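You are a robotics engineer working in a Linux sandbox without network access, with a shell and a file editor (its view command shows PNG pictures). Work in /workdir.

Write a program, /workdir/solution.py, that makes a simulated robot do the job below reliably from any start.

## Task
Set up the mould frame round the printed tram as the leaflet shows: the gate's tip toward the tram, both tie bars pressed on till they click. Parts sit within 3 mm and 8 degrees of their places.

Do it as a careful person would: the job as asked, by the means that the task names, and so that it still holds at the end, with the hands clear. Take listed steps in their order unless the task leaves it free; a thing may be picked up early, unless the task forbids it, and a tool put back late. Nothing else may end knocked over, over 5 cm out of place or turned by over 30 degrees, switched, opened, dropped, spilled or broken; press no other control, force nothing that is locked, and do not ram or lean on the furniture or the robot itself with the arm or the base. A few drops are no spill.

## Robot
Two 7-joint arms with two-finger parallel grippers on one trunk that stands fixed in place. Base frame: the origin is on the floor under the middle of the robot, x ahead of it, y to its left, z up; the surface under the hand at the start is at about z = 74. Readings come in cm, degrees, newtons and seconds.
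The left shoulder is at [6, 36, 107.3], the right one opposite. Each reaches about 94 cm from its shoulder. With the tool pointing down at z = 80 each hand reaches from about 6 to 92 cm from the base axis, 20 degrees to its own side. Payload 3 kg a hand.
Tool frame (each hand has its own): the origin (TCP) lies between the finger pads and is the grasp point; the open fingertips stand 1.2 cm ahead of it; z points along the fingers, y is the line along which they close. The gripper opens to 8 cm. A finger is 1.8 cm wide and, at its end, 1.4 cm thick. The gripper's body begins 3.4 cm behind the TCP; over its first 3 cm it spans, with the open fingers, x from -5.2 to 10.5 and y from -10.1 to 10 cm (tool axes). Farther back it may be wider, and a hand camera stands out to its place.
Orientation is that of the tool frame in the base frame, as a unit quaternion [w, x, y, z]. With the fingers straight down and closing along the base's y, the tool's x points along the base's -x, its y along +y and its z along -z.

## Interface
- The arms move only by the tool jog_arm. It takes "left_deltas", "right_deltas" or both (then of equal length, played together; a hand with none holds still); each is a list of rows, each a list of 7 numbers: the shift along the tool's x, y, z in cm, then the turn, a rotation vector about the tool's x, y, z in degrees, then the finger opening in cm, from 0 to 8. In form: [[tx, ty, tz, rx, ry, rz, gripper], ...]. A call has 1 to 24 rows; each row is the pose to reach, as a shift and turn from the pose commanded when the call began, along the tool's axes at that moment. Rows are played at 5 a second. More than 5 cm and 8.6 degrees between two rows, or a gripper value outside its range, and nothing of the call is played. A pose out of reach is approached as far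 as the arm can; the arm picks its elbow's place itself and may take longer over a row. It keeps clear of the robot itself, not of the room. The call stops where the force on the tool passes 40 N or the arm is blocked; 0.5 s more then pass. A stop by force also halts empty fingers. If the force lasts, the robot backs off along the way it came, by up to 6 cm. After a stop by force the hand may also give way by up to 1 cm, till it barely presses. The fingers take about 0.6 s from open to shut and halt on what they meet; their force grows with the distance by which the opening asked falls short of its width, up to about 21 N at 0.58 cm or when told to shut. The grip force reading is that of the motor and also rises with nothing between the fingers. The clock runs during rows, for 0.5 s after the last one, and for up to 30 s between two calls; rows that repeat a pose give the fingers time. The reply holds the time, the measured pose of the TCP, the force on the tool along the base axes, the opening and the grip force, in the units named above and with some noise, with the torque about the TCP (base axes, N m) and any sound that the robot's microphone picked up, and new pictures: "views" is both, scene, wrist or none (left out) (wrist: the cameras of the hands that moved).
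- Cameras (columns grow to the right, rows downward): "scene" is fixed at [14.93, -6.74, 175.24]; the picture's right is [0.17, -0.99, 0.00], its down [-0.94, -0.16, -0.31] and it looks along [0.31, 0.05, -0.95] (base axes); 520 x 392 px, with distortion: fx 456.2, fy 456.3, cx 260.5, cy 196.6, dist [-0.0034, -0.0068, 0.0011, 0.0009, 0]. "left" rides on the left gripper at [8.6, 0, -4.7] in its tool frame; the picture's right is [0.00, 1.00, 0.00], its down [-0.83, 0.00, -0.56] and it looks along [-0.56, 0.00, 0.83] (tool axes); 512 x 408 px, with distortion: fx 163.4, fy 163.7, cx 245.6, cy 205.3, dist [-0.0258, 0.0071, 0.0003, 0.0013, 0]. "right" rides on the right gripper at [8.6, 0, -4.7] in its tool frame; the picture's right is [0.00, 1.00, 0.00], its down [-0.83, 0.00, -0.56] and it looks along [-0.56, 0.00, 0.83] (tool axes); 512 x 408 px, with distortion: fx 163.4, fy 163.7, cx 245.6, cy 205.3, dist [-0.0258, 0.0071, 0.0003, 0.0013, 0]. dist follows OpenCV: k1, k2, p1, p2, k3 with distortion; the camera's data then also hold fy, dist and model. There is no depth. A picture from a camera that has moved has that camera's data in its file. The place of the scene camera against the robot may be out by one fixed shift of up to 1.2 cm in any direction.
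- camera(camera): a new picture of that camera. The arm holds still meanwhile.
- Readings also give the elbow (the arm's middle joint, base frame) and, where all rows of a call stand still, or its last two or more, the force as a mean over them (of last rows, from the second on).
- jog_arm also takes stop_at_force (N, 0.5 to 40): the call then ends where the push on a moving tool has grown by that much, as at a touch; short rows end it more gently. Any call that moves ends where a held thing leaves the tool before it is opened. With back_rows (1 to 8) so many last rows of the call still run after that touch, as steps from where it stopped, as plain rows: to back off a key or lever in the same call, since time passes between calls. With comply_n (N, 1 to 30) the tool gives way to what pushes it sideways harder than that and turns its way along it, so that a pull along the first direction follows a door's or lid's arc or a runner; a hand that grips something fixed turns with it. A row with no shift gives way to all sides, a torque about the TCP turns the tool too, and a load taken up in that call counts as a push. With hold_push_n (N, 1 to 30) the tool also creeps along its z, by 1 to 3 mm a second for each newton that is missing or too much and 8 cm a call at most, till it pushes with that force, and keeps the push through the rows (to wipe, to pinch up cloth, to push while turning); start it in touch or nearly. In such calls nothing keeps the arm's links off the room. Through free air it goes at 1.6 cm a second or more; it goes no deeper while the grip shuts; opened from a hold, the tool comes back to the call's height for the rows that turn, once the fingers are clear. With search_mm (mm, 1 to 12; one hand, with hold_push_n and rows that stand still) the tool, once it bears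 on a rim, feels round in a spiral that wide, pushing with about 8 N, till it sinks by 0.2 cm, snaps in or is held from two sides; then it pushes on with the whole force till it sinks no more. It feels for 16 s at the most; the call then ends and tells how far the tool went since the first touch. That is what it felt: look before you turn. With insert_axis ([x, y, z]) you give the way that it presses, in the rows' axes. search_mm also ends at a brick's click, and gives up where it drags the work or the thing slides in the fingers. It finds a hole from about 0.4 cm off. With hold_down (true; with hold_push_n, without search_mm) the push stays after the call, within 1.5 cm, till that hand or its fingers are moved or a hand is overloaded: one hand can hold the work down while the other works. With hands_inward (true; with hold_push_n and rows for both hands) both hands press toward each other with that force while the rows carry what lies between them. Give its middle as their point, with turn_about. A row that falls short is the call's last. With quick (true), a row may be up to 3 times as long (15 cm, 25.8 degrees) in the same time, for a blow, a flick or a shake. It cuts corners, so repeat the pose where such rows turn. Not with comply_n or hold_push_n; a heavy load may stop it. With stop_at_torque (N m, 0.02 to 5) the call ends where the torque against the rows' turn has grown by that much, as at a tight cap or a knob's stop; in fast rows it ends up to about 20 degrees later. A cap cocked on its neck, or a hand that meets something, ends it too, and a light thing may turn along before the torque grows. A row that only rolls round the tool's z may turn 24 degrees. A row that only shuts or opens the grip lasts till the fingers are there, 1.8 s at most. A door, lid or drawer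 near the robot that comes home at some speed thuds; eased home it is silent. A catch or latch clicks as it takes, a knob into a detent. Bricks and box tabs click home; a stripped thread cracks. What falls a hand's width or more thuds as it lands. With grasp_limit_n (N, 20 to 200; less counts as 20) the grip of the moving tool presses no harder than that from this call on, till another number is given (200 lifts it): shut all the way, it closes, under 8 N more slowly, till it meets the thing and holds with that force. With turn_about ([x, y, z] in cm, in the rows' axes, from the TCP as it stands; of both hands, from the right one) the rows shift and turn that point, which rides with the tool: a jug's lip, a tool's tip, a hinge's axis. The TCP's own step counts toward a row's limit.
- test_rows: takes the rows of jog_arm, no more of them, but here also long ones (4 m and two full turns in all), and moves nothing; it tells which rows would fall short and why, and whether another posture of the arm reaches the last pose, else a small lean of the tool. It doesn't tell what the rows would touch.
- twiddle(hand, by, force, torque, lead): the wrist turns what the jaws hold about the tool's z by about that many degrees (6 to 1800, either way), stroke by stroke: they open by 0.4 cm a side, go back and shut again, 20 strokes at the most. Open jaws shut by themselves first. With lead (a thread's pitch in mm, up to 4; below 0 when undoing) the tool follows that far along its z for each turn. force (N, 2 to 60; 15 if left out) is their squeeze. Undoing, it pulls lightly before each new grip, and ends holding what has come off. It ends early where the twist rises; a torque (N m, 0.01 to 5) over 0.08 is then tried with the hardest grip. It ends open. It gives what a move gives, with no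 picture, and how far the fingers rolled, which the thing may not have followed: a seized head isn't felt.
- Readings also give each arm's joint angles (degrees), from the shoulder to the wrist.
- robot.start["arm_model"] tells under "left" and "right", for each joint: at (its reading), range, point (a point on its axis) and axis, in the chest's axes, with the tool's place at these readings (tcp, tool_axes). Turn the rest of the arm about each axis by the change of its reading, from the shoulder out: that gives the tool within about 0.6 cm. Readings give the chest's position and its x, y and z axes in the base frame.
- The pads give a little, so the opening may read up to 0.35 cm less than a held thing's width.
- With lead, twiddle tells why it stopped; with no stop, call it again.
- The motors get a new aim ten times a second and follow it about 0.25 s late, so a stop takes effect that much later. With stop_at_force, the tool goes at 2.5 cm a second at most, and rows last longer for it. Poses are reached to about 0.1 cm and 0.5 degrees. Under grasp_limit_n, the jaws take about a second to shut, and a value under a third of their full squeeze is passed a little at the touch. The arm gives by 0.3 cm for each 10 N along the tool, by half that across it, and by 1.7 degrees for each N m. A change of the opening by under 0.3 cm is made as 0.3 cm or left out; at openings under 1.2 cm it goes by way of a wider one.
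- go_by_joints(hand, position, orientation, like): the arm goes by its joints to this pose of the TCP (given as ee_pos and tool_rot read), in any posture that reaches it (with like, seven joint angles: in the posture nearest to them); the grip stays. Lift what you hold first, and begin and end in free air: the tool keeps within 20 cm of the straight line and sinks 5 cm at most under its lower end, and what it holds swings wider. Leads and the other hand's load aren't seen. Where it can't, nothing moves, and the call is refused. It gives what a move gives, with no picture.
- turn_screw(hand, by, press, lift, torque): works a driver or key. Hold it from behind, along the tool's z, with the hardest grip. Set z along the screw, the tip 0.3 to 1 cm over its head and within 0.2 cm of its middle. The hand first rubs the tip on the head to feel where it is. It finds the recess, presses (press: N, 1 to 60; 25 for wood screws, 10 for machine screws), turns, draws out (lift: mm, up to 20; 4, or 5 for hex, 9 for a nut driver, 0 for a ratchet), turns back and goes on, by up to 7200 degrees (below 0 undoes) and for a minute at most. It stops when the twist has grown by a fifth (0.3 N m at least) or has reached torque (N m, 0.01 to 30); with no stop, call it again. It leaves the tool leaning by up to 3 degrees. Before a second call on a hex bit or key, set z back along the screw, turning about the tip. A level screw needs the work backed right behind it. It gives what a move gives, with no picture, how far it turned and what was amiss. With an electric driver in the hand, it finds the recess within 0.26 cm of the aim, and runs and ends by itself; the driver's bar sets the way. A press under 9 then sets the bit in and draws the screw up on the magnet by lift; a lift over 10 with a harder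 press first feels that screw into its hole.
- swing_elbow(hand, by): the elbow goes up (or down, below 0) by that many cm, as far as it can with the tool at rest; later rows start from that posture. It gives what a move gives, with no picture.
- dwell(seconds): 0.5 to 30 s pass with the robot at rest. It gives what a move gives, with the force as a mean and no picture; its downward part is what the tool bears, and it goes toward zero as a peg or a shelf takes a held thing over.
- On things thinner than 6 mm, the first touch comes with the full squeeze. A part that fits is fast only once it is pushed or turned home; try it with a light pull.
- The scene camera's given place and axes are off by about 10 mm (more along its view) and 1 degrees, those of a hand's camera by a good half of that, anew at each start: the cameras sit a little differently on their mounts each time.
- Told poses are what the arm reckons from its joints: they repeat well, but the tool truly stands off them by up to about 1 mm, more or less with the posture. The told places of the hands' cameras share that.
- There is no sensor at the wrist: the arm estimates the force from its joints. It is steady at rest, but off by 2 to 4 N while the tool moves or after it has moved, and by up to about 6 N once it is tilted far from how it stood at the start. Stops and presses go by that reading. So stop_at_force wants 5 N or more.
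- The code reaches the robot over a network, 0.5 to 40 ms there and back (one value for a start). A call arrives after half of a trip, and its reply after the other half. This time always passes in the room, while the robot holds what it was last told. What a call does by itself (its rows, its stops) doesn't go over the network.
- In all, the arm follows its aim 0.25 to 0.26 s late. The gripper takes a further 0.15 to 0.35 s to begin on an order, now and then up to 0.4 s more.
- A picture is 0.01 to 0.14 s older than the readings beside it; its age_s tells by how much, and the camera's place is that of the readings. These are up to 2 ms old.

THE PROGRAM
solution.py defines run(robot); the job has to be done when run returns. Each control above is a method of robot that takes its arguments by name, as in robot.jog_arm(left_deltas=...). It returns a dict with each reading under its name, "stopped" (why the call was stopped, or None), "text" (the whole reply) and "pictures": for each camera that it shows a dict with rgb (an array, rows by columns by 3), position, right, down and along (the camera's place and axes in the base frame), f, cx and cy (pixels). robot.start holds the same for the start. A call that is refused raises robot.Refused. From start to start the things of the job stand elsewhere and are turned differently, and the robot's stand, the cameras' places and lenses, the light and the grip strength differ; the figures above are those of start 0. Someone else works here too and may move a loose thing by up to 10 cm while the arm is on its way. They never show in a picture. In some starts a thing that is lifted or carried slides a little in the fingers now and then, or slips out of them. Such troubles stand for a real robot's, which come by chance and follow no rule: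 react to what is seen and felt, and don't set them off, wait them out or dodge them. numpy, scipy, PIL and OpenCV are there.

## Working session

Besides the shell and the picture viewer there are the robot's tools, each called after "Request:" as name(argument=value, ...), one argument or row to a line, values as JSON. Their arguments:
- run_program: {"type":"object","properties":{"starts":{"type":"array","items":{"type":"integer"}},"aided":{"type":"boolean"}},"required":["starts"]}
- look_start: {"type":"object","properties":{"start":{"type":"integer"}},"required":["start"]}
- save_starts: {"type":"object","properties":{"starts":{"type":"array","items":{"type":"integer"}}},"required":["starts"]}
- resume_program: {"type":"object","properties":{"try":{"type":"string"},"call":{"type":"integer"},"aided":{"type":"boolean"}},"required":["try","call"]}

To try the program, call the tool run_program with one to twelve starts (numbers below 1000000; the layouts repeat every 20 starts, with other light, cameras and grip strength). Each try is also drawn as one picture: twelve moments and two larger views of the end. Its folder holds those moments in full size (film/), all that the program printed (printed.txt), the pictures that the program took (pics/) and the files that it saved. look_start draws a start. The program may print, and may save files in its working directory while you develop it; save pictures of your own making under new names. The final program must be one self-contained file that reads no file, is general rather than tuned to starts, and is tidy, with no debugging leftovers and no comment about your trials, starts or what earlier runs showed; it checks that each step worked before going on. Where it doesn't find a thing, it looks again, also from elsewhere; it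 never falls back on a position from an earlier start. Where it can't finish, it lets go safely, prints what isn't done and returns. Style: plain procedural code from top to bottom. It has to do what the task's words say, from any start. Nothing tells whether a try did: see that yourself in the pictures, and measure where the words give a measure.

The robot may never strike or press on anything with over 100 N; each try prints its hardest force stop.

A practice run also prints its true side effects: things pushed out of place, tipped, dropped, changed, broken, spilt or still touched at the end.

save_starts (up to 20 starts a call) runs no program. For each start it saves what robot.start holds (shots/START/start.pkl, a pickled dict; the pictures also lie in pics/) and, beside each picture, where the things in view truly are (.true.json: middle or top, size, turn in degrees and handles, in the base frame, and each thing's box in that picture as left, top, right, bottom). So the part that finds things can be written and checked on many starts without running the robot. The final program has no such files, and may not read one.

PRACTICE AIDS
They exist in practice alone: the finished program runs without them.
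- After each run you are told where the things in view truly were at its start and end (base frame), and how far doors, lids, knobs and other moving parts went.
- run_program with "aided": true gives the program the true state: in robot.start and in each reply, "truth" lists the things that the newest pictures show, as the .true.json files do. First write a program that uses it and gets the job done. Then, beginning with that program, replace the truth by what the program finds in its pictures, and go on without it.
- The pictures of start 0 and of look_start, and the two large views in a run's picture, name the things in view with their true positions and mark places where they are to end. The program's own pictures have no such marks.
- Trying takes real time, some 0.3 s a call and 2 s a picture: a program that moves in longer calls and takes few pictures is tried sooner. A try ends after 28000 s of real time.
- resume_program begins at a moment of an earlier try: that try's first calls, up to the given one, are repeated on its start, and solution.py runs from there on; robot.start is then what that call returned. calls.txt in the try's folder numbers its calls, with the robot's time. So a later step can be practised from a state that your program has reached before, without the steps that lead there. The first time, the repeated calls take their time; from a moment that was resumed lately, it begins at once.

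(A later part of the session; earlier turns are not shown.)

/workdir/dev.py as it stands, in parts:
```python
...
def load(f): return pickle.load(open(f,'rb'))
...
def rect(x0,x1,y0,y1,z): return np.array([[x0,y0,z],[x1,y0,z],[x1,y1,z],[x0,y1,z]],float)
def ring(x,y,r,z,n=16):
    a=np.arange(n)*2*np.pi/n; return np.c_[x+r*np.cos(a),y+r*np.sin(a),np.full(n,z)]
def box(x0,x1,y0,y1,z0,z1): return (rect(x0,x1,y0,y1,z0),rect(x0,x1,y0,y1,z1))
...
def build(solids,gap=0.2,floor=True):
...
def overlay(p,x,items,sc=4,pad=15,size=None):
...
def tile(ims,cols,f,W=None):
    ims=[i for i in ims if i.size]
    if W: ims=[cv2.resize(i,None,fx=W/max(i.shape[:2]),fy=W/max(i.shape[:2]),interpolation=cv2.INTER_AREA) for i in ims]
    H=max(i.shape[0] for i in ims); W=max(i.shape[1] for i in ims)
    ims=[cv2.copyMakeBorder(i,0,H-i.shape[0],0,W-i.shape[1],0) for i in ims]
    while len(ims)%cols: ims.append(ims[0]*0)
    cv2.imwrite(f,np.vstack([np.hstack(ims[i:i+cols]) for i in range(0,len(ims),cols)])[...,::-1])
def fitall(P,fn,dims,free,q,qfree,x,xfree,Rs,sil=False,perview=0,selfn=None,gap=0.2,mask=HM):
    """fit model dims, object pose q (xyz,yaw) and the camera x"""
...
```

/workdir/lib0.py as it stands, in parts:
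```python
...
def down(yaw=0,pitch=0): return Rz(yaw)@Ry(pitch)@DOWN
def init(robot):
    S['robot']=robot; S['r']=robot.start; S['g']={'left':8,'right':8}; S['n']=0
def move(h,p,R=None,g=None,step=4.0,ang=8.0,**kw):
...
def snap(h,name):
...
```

View /workdir/v/a.png

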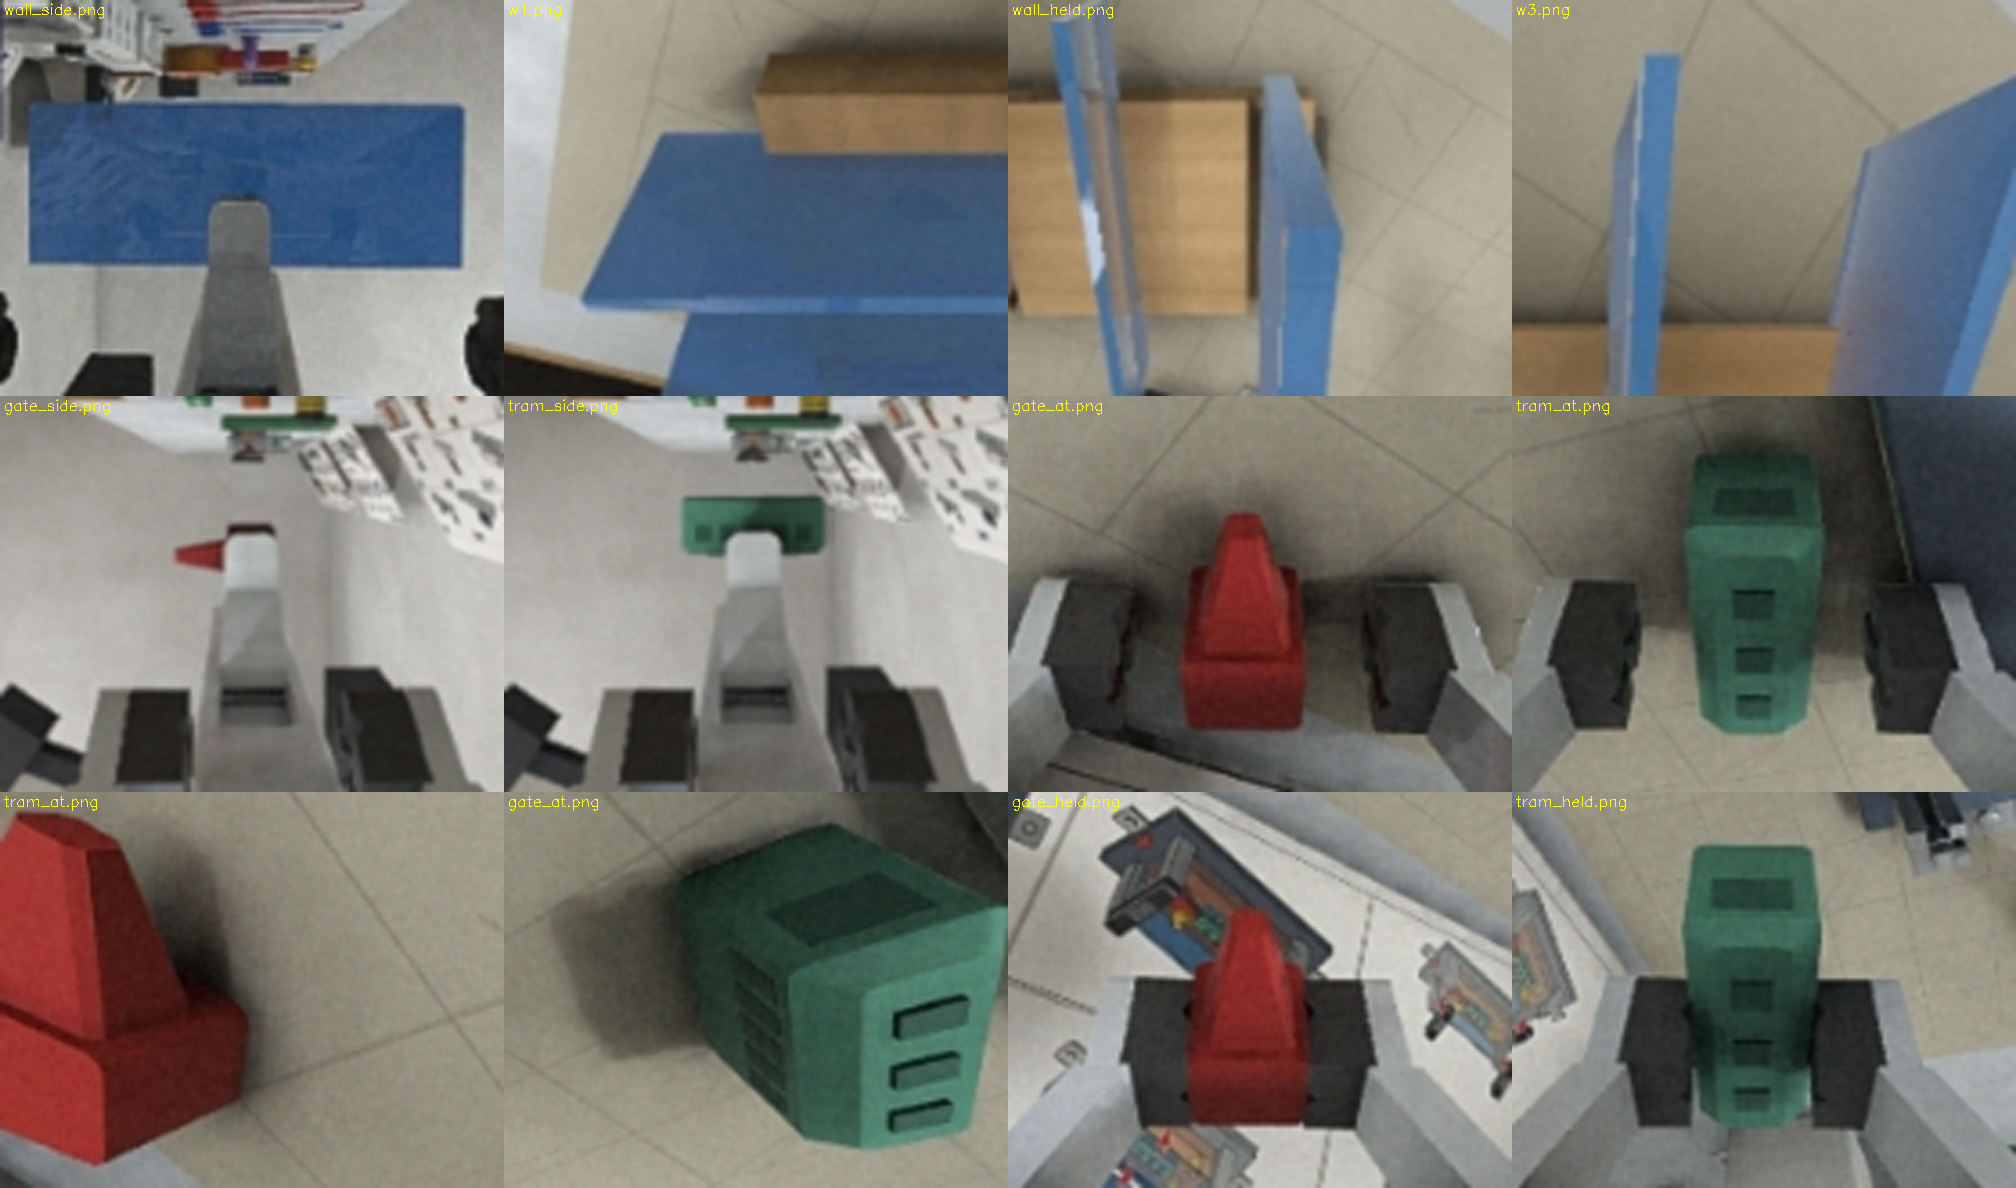

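```bash
cd /workdir; cat > fp.py <<'E'
from dev import *
np.set_printoptions(suppress=True,linewidth=200)
def base(pu,pv,ph,u0,u1,u2,u3,v0,v1,v2,v3,H,ch,cd,su,sv,sw,sh,sc,st,a,aw,ah,ac,b,bw,bh,bc,tu,tv,th,r0,r1,rv,ue,ve):
    S=[box(-pu,pu,-pv,pv,0,ph),box(a-aw,a+aw,-aw,aw,ph,ah),box(b-bw,b+bw,-bw,bw,ph,bh),box(-tu,tu,-tv,tv,0,th)]
    S+=[(rect(a-aw,a+aw,-aw,aw,ah),rect(a-ac,a+ac,-ac,ac,ah+.15)),(rect(b-bw,b+bw,-bw,bw,bh),rect(b-bc,b+bc,-bc,bc,bh+.15))]
    T=np.array([[r0,0,ph+.02],[r1,rv,ph+.02],[r1,-rv,ph+.02]]); S.append((T-[0,0,.3],T))
    h=H-cd
    post=[box(u0,u1,v0,v1,ph,h),box(u0,u3,v2,v3,ph,h),box(u2,u3,v0,v2,ph,h),box(ue,u2+ch,ve,v2+ch,ph,H),
      (rect(u0,u1,v0,v1,h),rect(u0,u1-ch,v0,v1-ch,H)),(rect(u0,u3,v2,v3,h),rect(u0,u3,v2+ch,v3,H)),(rect(u2,u3,v0,v3,h),rect(u2+ch,u3,v0,v3,H)),
      box(su-sw,su+sw,sv-sw,sv+sw,H,sh),(rect(su-sw,su+sw,sv-sw,sv+sw,sh),rect(su-sc,su+sc,sv-sc,sv+sc,st))]
    for i in(-1,1):
        for j in(-1,1): S+=[(A*[i,j,1],B*[i,j,1]) for A,B in post]
    return S
def rr(x0,x1,y0,y1,z,c): return np.array([[x0+c,y0,z],[x1-c,y0,z],[x1,y0+c,z],[x1,y1-c,z],[x1-c,y1,z],[x0+c,y1,z],[x0,y1-c,z],[x0,y0+c,z]],float)
def bed(L,W,l,w,H,t0,t1,tw,td,g0,g1,gw,gd,s0,s1,sv,sr,sh,sc,st):
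    S=[box(-l,l,tw,W,0,H),box(-l,l,-W,-tw,0,H),box(-L,t0,-w,w,0,H),box(t1,g0,-w,w,0,H),box(g1,L,-w,w,0,H),box(g0,g1,gw,w,0,H),box(g0,g1,-w,-gw,0,H),box(t0,t1,-w,w,0,td),box(g0,g1,-w,w,0,gd)]
    for x,y in[(s0,sv),(s0,-sv),(s1,sv)]: S+=[(ring(x,y,sr,H),ring(x,y,sr,sh)),(ring(x,y,sr,sh),ring(x,y,sc,st))]
    return S
def cone(r,h,r2,h2): return [(ring(0,0,r,0,24),ring(0,0,r,h,24)),(ring(0,0,r,h,24),ring(0,0,r2,h2,24))]
def tram(L,W,h,l,w,H,c,lb,wb,hb): return [(rr(-lb,lb,-wb,wb,0,c),rr(-L,L,-W,W,hb,c)),(rr(-L,L,-W,W,hb,c),rr(-L,L,-W,W,h,c)),(rr(-L,L,-W,W,h,c),rr(-l,l,-w,w,H,c))]+[box(x-.32,x+.32,-.32,.32,H,H+.15) for x in(-1.4,0,1.4)]
def gate(W,H,c,wb,hb,tip,w0,z0,z1,w1,z2,z3):
    f=lambda x,w,a,b:np.array([[x,-w,a],[x,w,a],[x,w,b],[x,-w,b]])
    return [(rr(-wb,wb,-wb,wb,0,c),rr(-W,W,-W,W,hb,c)),(rr(-W,W,-W,W,hb,c),rr(-W,W,-W,W,H,c)),(f(-W,w0,z0,z1),f(tip,w1,z2,z3))]
def tie(L,W,H): return [box(-W,W,-L,L,0,H)]
def wall(L,W,H): return [box(-L,L,-W,W,0,H)]
L4=lambda s:[load(f'runs/004_start0/{n}.pkl') for n in s.split()]
L7=lambda s:[load(f'runs/007_start0/{n}.pkl') for n in s.split()]
L5=lambda s:[load(f'runs/005_start0/{n}.pkl') for n in s.split()]
if __name__=='__main__':
    D,q,x,pv=load('basefit2.pkl')
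    D.update(ch=.14,cd=.3,ue=6.86,ve=2.76,ah=1.7,bh=1.7,ac=.6,bc=.33)
    sel=lambda m:m['P'][:,2]>0.1
    P=[load(f) for f in sorted(glob.glob('runs/004_start0/b??.pkl'))]+L4('gate3 gate4 gate5 cone2 cone3 cone4 cone5 bed4')+L7('gate_held tram_pre tram_held')
    D,q,x,pv=fitall(P,base,D,list(D),q,[0,1,3],x,[0,1,2,3,4,5],[1.5]*6,selfn=sel,perview=0.03)
    PL=[load(f) for f in sorted(glob.glob('runs/007_start0/b??.pkl'))]
    xl=np.r_[np.zeros(6),x[6:]]
    _,ql,xl,_=fitall(PL,base,D,[],q,[0,1,3],xl,[0,1,2,3,4,5],[8,8,6,5,4,3,2,1.5,1.5],selfn=sel)
    _,ql,xl,_=fitall(PL,base,D,list(D),ql,[0,1,3],xl,[0,1,2,3,4,5],[1.5]*4,selfn=sel,perview=0.03)
    pickle.dump((D,q,x,ql,xl),open('cal0.pkl','wb'))
    ims=[]
    def go(P,fn,D,q,x,sel,first=[],show=3,Rs=[2,2,1.5,1.5,1.5],fix=[]):
        D,q,_,_=fitall(P,fn,D,first,q,[0,1,3],x,[],[4,3,2],selfn=sel,gap=0.1)
        D,q,_,pv=fitall(P,fn,D,[k for k in D if k not in fix],q,[0,1,3],x,[],Rs,selfn=sel,gap=0.1,perview=0.015)
        m=build(fn(**D),0.1); Ro=Rot.from_euler('z',q[3]).as_matrix()
        ims.extend(overlay(P[k],x,[(m,Ro,q[:3]+pv[k])],sc=8,pad=6) for k in range(show))
    r=np.radians
    go(L4('bed0 bed3 bed4 bed1 bed2 bed5 gate2 gate3')+L7('gate_pre gate_held'),bed,dict(L=6.92,W=2.85,l=6.22,w=2.12,H=1.7,t0=-3.22,t1=2.02,tw=1.02,td=1.2,g0=4.07,g1=5.92,gw=.92,gd=1.2,s0=-4.6,s1=2.8,sv=1.8,sr=.36,sh=2.15,sc=.26,st=2.3),[66.2,-24.2,74,r(-96)],x,None)
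    go(L4('cone0 cone3 cone1 cone2 cone4 cone5')+L5('cone_pre'),cone,dict(r=.7,h=1.1,r2=.45,h2=1.7),[48.1,-21.7,74,0],x,None)
    go(L7('gate_at')+L4('b20 gate3 gate4 b18 b19 b01 b00 b15 b16 gate2')+L7('tram_pre gate_pre'),tram,dict(L=2.6,W=1,h=1.7,l=2.3,w=.65,H=2.05,c=.1,lb=2.5,wb=.9,hb=.15),[60.8,2.5,74,r(73)],x,None)
    go(L4('gate1 gate0 b12 gate2 gate3 gate4 gate5 b13 b14')+L7('gate_pre'),gate,dict(W=.9,H=1.9,c=.1,wb=.8,hb=.15,tip=-2.85,w0=.72,z0=.6,z1=1.8,w1=.28,z2=.9,z3=1.45),[68.6,-6.2,74,r(36)],x,None)
    go(L7('tie1 tie4 tie2 tie5 tie0 tie3')+L5('tie_pre'),tie,dict(L=4.05,W=.9,H=1.25),[41.5,-10.3,74,r(-24)],x,None)
    go(L7('w0 w1 w3 w2 w4 w5 wall_pre'),wall,dict(L=6.8,W=.2,H=5.1),[47.7,20.3,74.8,r(-62)],xl,lambda m:(m['P'][:,2]>1.2)|(abs(m['P'][:,0])>4.2))
    go(L7('w7 w3 w4 w8 w9 w5'),wall,dict(L=2.7,W=.2,H=5.1),[35.5,13.9,74.8,r(-62)],xl,lambda m:(m['P'][:,2]>1.2))
    tile(ims,6,'v/a.png',330)
E
time python3 fp.py
```

```text
med 0.145 29627 {'pu': 9.972, 'pv': 5.172, 'ph': 1.186, 'u0': 6.34, 'u1': 7.022, 'u2': 7.457, 'u3': 8.13, 'v0': 2.241, 'v1': 2.916, 'v2': 3.353, 'v3': 4.024, 'H': 6.459, 'su': 7.236, 'sv': 3.13, 'sw': 0.34, 'sh': 7.024, 'sc': 0.225, 'st': 7.17, 'a': -4.498, 'aw': 0.672, 'ah': 1.677, 'b': 3.005, 'bw': 0.434, 'bh': 1.819, 'tu': 12.169, 'tv': 1.167, 'th': 0.407, 'r0': 8.424, 'r1': 9.723, 'rv': 1.214, 'ch': 0.153, 'cd': 0.152, 'ue': 6.813, 've': 2.705, 'ac': 0.7, 'bc': 0.341} [52.817  0.022 74.   ] -89.97 [-0.02   0.446 -0.426] [-0.1  -0.48 -0.48] [ 0.  -0.5 -0.5  0. ]
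med 0.208 12350 {} [52.754  0.109 74.   ] -89.63 [-0.577 -0.109 -0.141] [-0.56  0.5  -0.01] [ 0.  -0.5 -0.5  0. ]
med 0.157 12485 {'pu': 9.937, 'pv': 5.178, 'ph': 1.139, 'u0': 6.312, 'u1': 6.998, 'u2': 7.425, 'u3': 8.096, 'v0': 2.241, 'v1': 2.921, 'v2': 3.331, 'v3': 4.007, 'H': 6.411, 'su': 7.201, 'sv': 3.115, 'sw': 0.349, 'sh': 6.985, 'sc': 0.226, 'st': 7.122, 'a': -4.495, 'aw': 0.431, 'ah': 1.586, 'b': 2.984, 'bw': 0.335, 'bh': 1.746, 'tu': 12.064, 'tv': 1.149, 'th': 0.488, 'r0': 8.457, 'r1': 9.92, 'rv': 1.434, 'ch': 0.152, 'cd': 0.169, 'ue': 6.759, 've': 2.673, 'ac': 0.691, 'bc': 0.362} [52.756  0.109 74.   ] -89.68 [-0.552 -0.148 -0.049] [-0.59  0.42  0.01] [ 0.  -0.5 -0.5  0. ]
med 0.239 4982 {} [ 66.184 -24.185  74.   ] -96.37 [-0.02   0.446 -0.426] [-0.1  -0.48 -0.48] [ 0.  -0.5 -0.5  0. ]
med 0.099 4962 {'L': 6.947, 'W': 2.856, 'l': 6.235, 'w': 2.127, 'H': 1.652, 't0': -3.233, 't1': 2.039, 'tw': 1.036, 'td': 1.2, 'g0': 4.072, 'g1': 5.944, 'gw': 0.935, 'gd': 1.2, 's0': -4.7, 's1': 2.77, 'sv': 1.804, 'sr': 0.349, 'sh': 2.117, 'sc': 0.352, 'st': 2.23} [ 66.189 -24.188  74.   ] -96.39 [-0.02   0.446 -0.426] [-0.1  -0.48 -0.48] [ 0.  -0.5 -0.5  0. ]
med 0.352 355 {} [ 48.11  -21.674  74.   ] -3.38 [-0.02   0.446 -0.426] [-0.1  -0.48 -0.48] [ 0.  -0.5 -0.5  0. ]
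med 0.131 342 {'r': 0.67, 'h': 1.107, 'r2': 0.454, 'h2': 1.644} [ 48.117 -21.674  74.   ] -13.24 [-0.02   0.446 -0.426] [-0.1  -0.48 -0.48] [ 0.  -0.5 -0.5  0. ]
med 0.536 4037 {} [60.803  2.569 74.   ] 73.21 [-0.02   0.446 -0.426] [-0.1  -0.48 -0.48] [ 0.  -0.5 -0.5  0. ]
med 0.165 3383 {'L': 2.56, 'W': 1.009, 'h': 1.869, 'l': 2.56, 'w': 0.658, 'H': 2.107, 'c': 0.085, 'lb': 2.379, 'wb': 0.896, 'hb': 0.218} [60.778  2.544 74.   ] 73.49 [-0.02   0.446 -0.426] [-0.1  -0.48 -0.48] [ 0.  -0.5 -0.5  0. ]
med 0.46 1716 {} [68.683 -6.195 74.   ] 35.47 [-0.02   0.446 -0.426] [-0.1  -0.48 -0.48] [ 0.  -0.5 -0.5  0. ]
med 0.155 1776 {'W': 0.889, 'H': 1.974, 'c': 0.065, 'wb': 0.796, 'hb': 0.263, 'tip': -2.866, 'w0': 0.688, 'z0': 0.727, 'z1': 1.684, 'w1': 0.241, 'z2': 1.043, 'z3': 1.355} [68.647 -6.207 74.   ] 36.16 [-0.02   0.446 -0.426] [-0.1  -0.48 -0.48] [ 0.  -0.5 -0.5  0. ]
med 0.355 1872 {} [ 41.515 -10.277  74.   ] -24.19 [-0.02   0.446 -0.426] [-0.1  -0.48 -0.48] [ 0.  -0.5 -0.5  0. ]
med 0.147 1856 {'L': 4.022, 'W': 0.899, 'H': 1.299} [ 41.498 -10.289  74.   ] -24.15 [-0.02   0.446 -0.426] [-0.1  -0.48 -0.48] [ 0.  -0.5 -0.5  0. ]
med 0.313 2630 {} [47.613 20.387 74.8  ] -61.9 [-0.552 -0.148 -0.049] [-0.59  0.42  0.01] [ 0.  -0.5 -0.5  0. ]
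med 0.112 2611 {'L': 6.755, 'W': 0.202, 'H': 5.074} [47.611 20.412 74.8  ] -61.88 [-0.552 -0.148 -0.049] [-0.59  0.42  0.01] [ 0.  -0.5 -0.5  0. ]
med 0.351 979 {} [35.479 13.953 74.8  ] -61.91 [-0.552 -0.148 -0.049] [-0.59  0.42  0.01] [ 0.  -0.5 -0.5  0. ]
med 0.101 962 {'L': 2.647, 'W': 0.202, 'H': 5.097} [35.466 13.981 74.8  ] -61.73 [-0.552 -0.148 -0.049] [-0.59  0.42  0.01] [ 0.  -0.5 -0.5  0. ]
real	0m11.142s
user	0m14.112s
sys	0m0.992s
```

View /workdir/v/a.png

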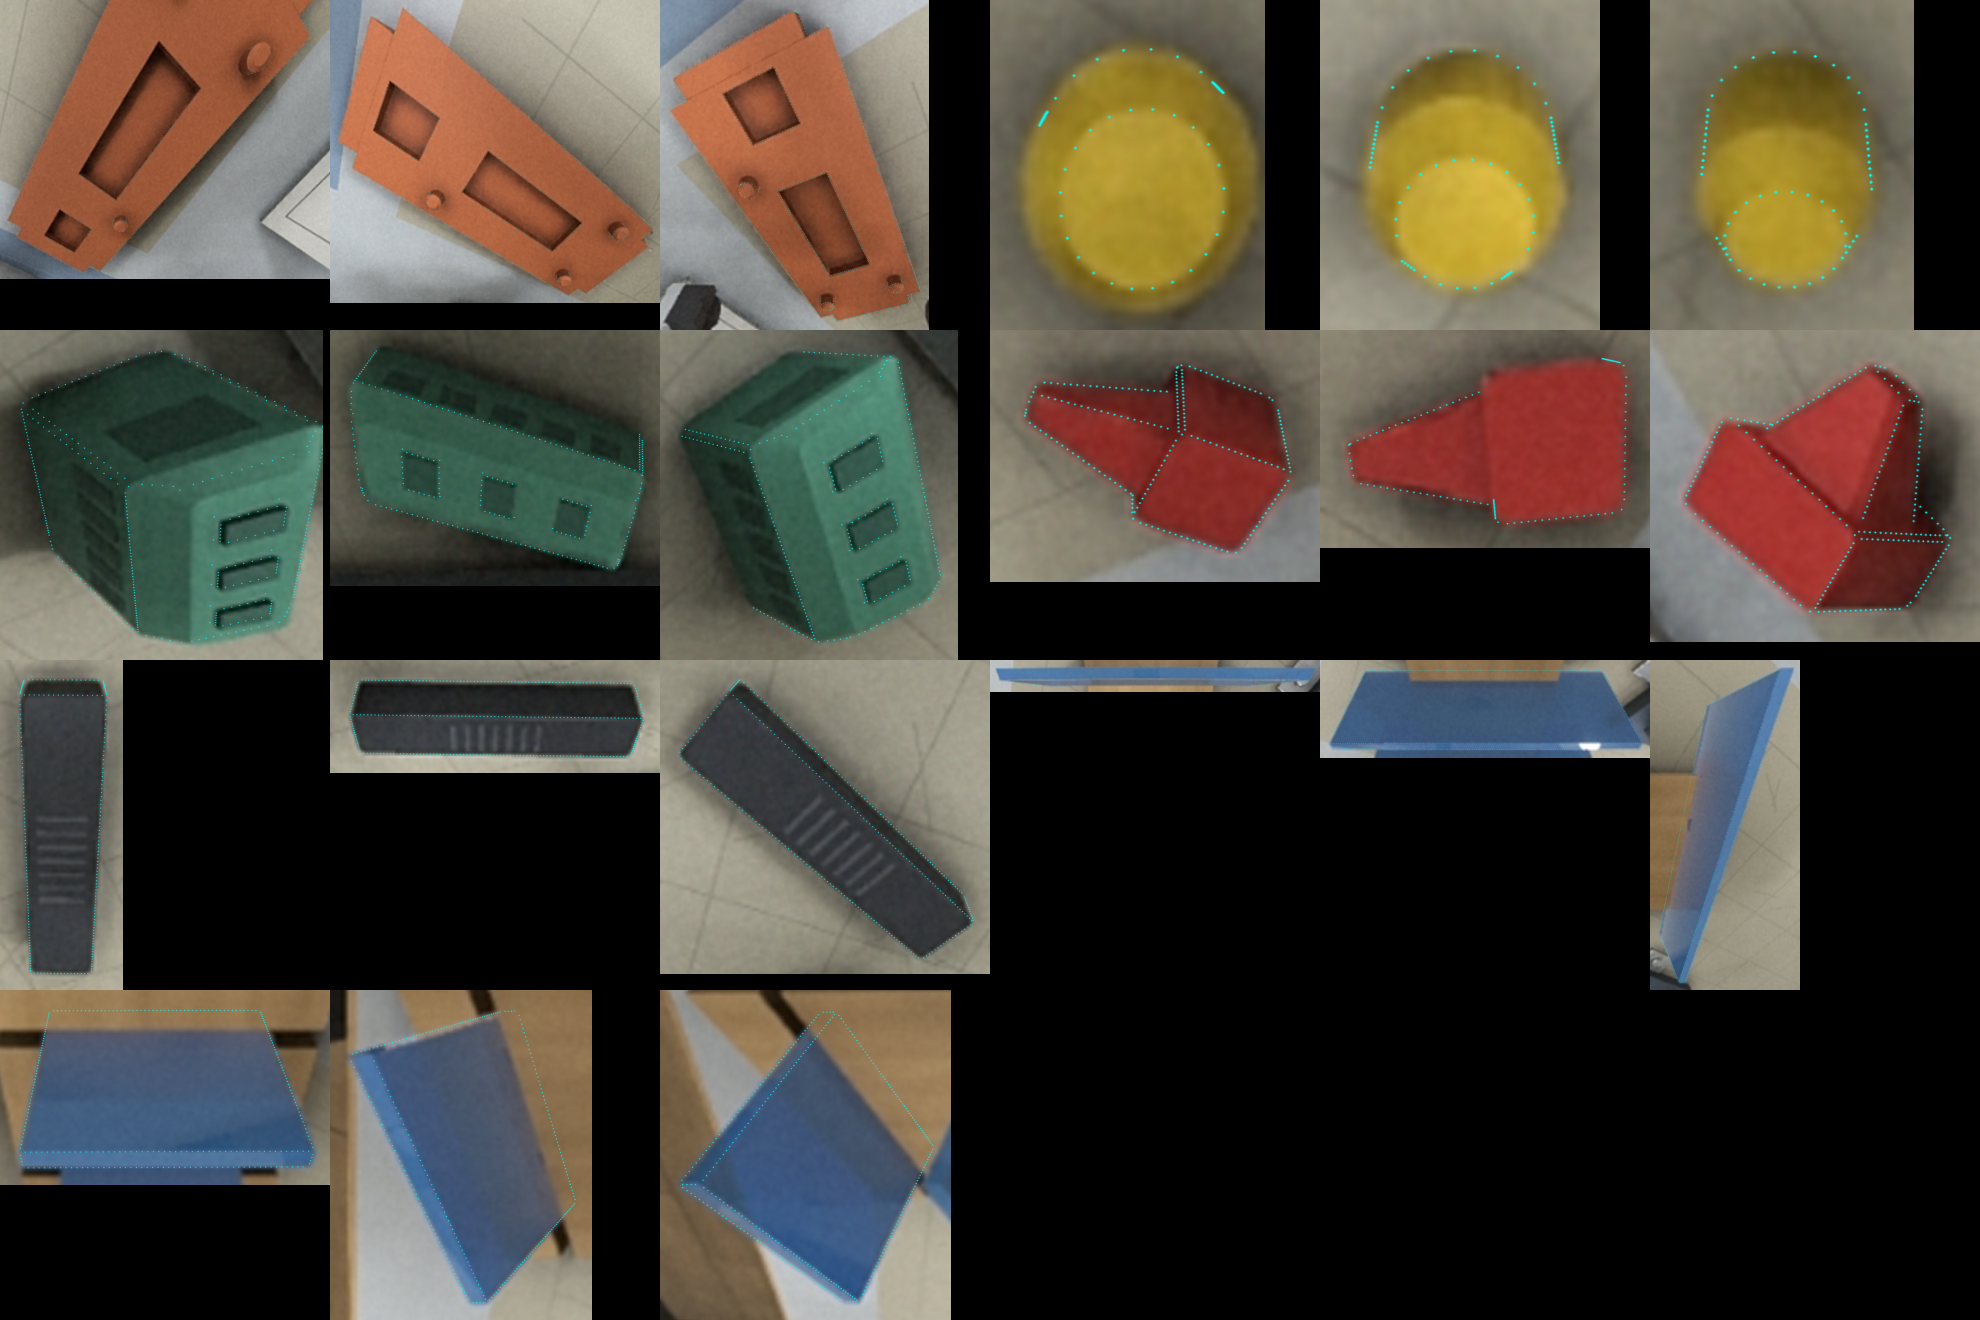

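```bash
cd /workdir; cat > main0.py <<'E'
def run(robot):
    init(robot)
    move('left',[44,40,106],down())
    move('right',[44,-14,102],down())
    move('left',[44,20,102],down())
    snap('right','r0'); snap('left','l0')
    move('right',[60,-10,104],down()); move('left',[60,24,104],down())
    snap('right','r1'); snap('left','l1')
E
cat lib0.py main0.py > solution.py
```

```text
(no output)
```

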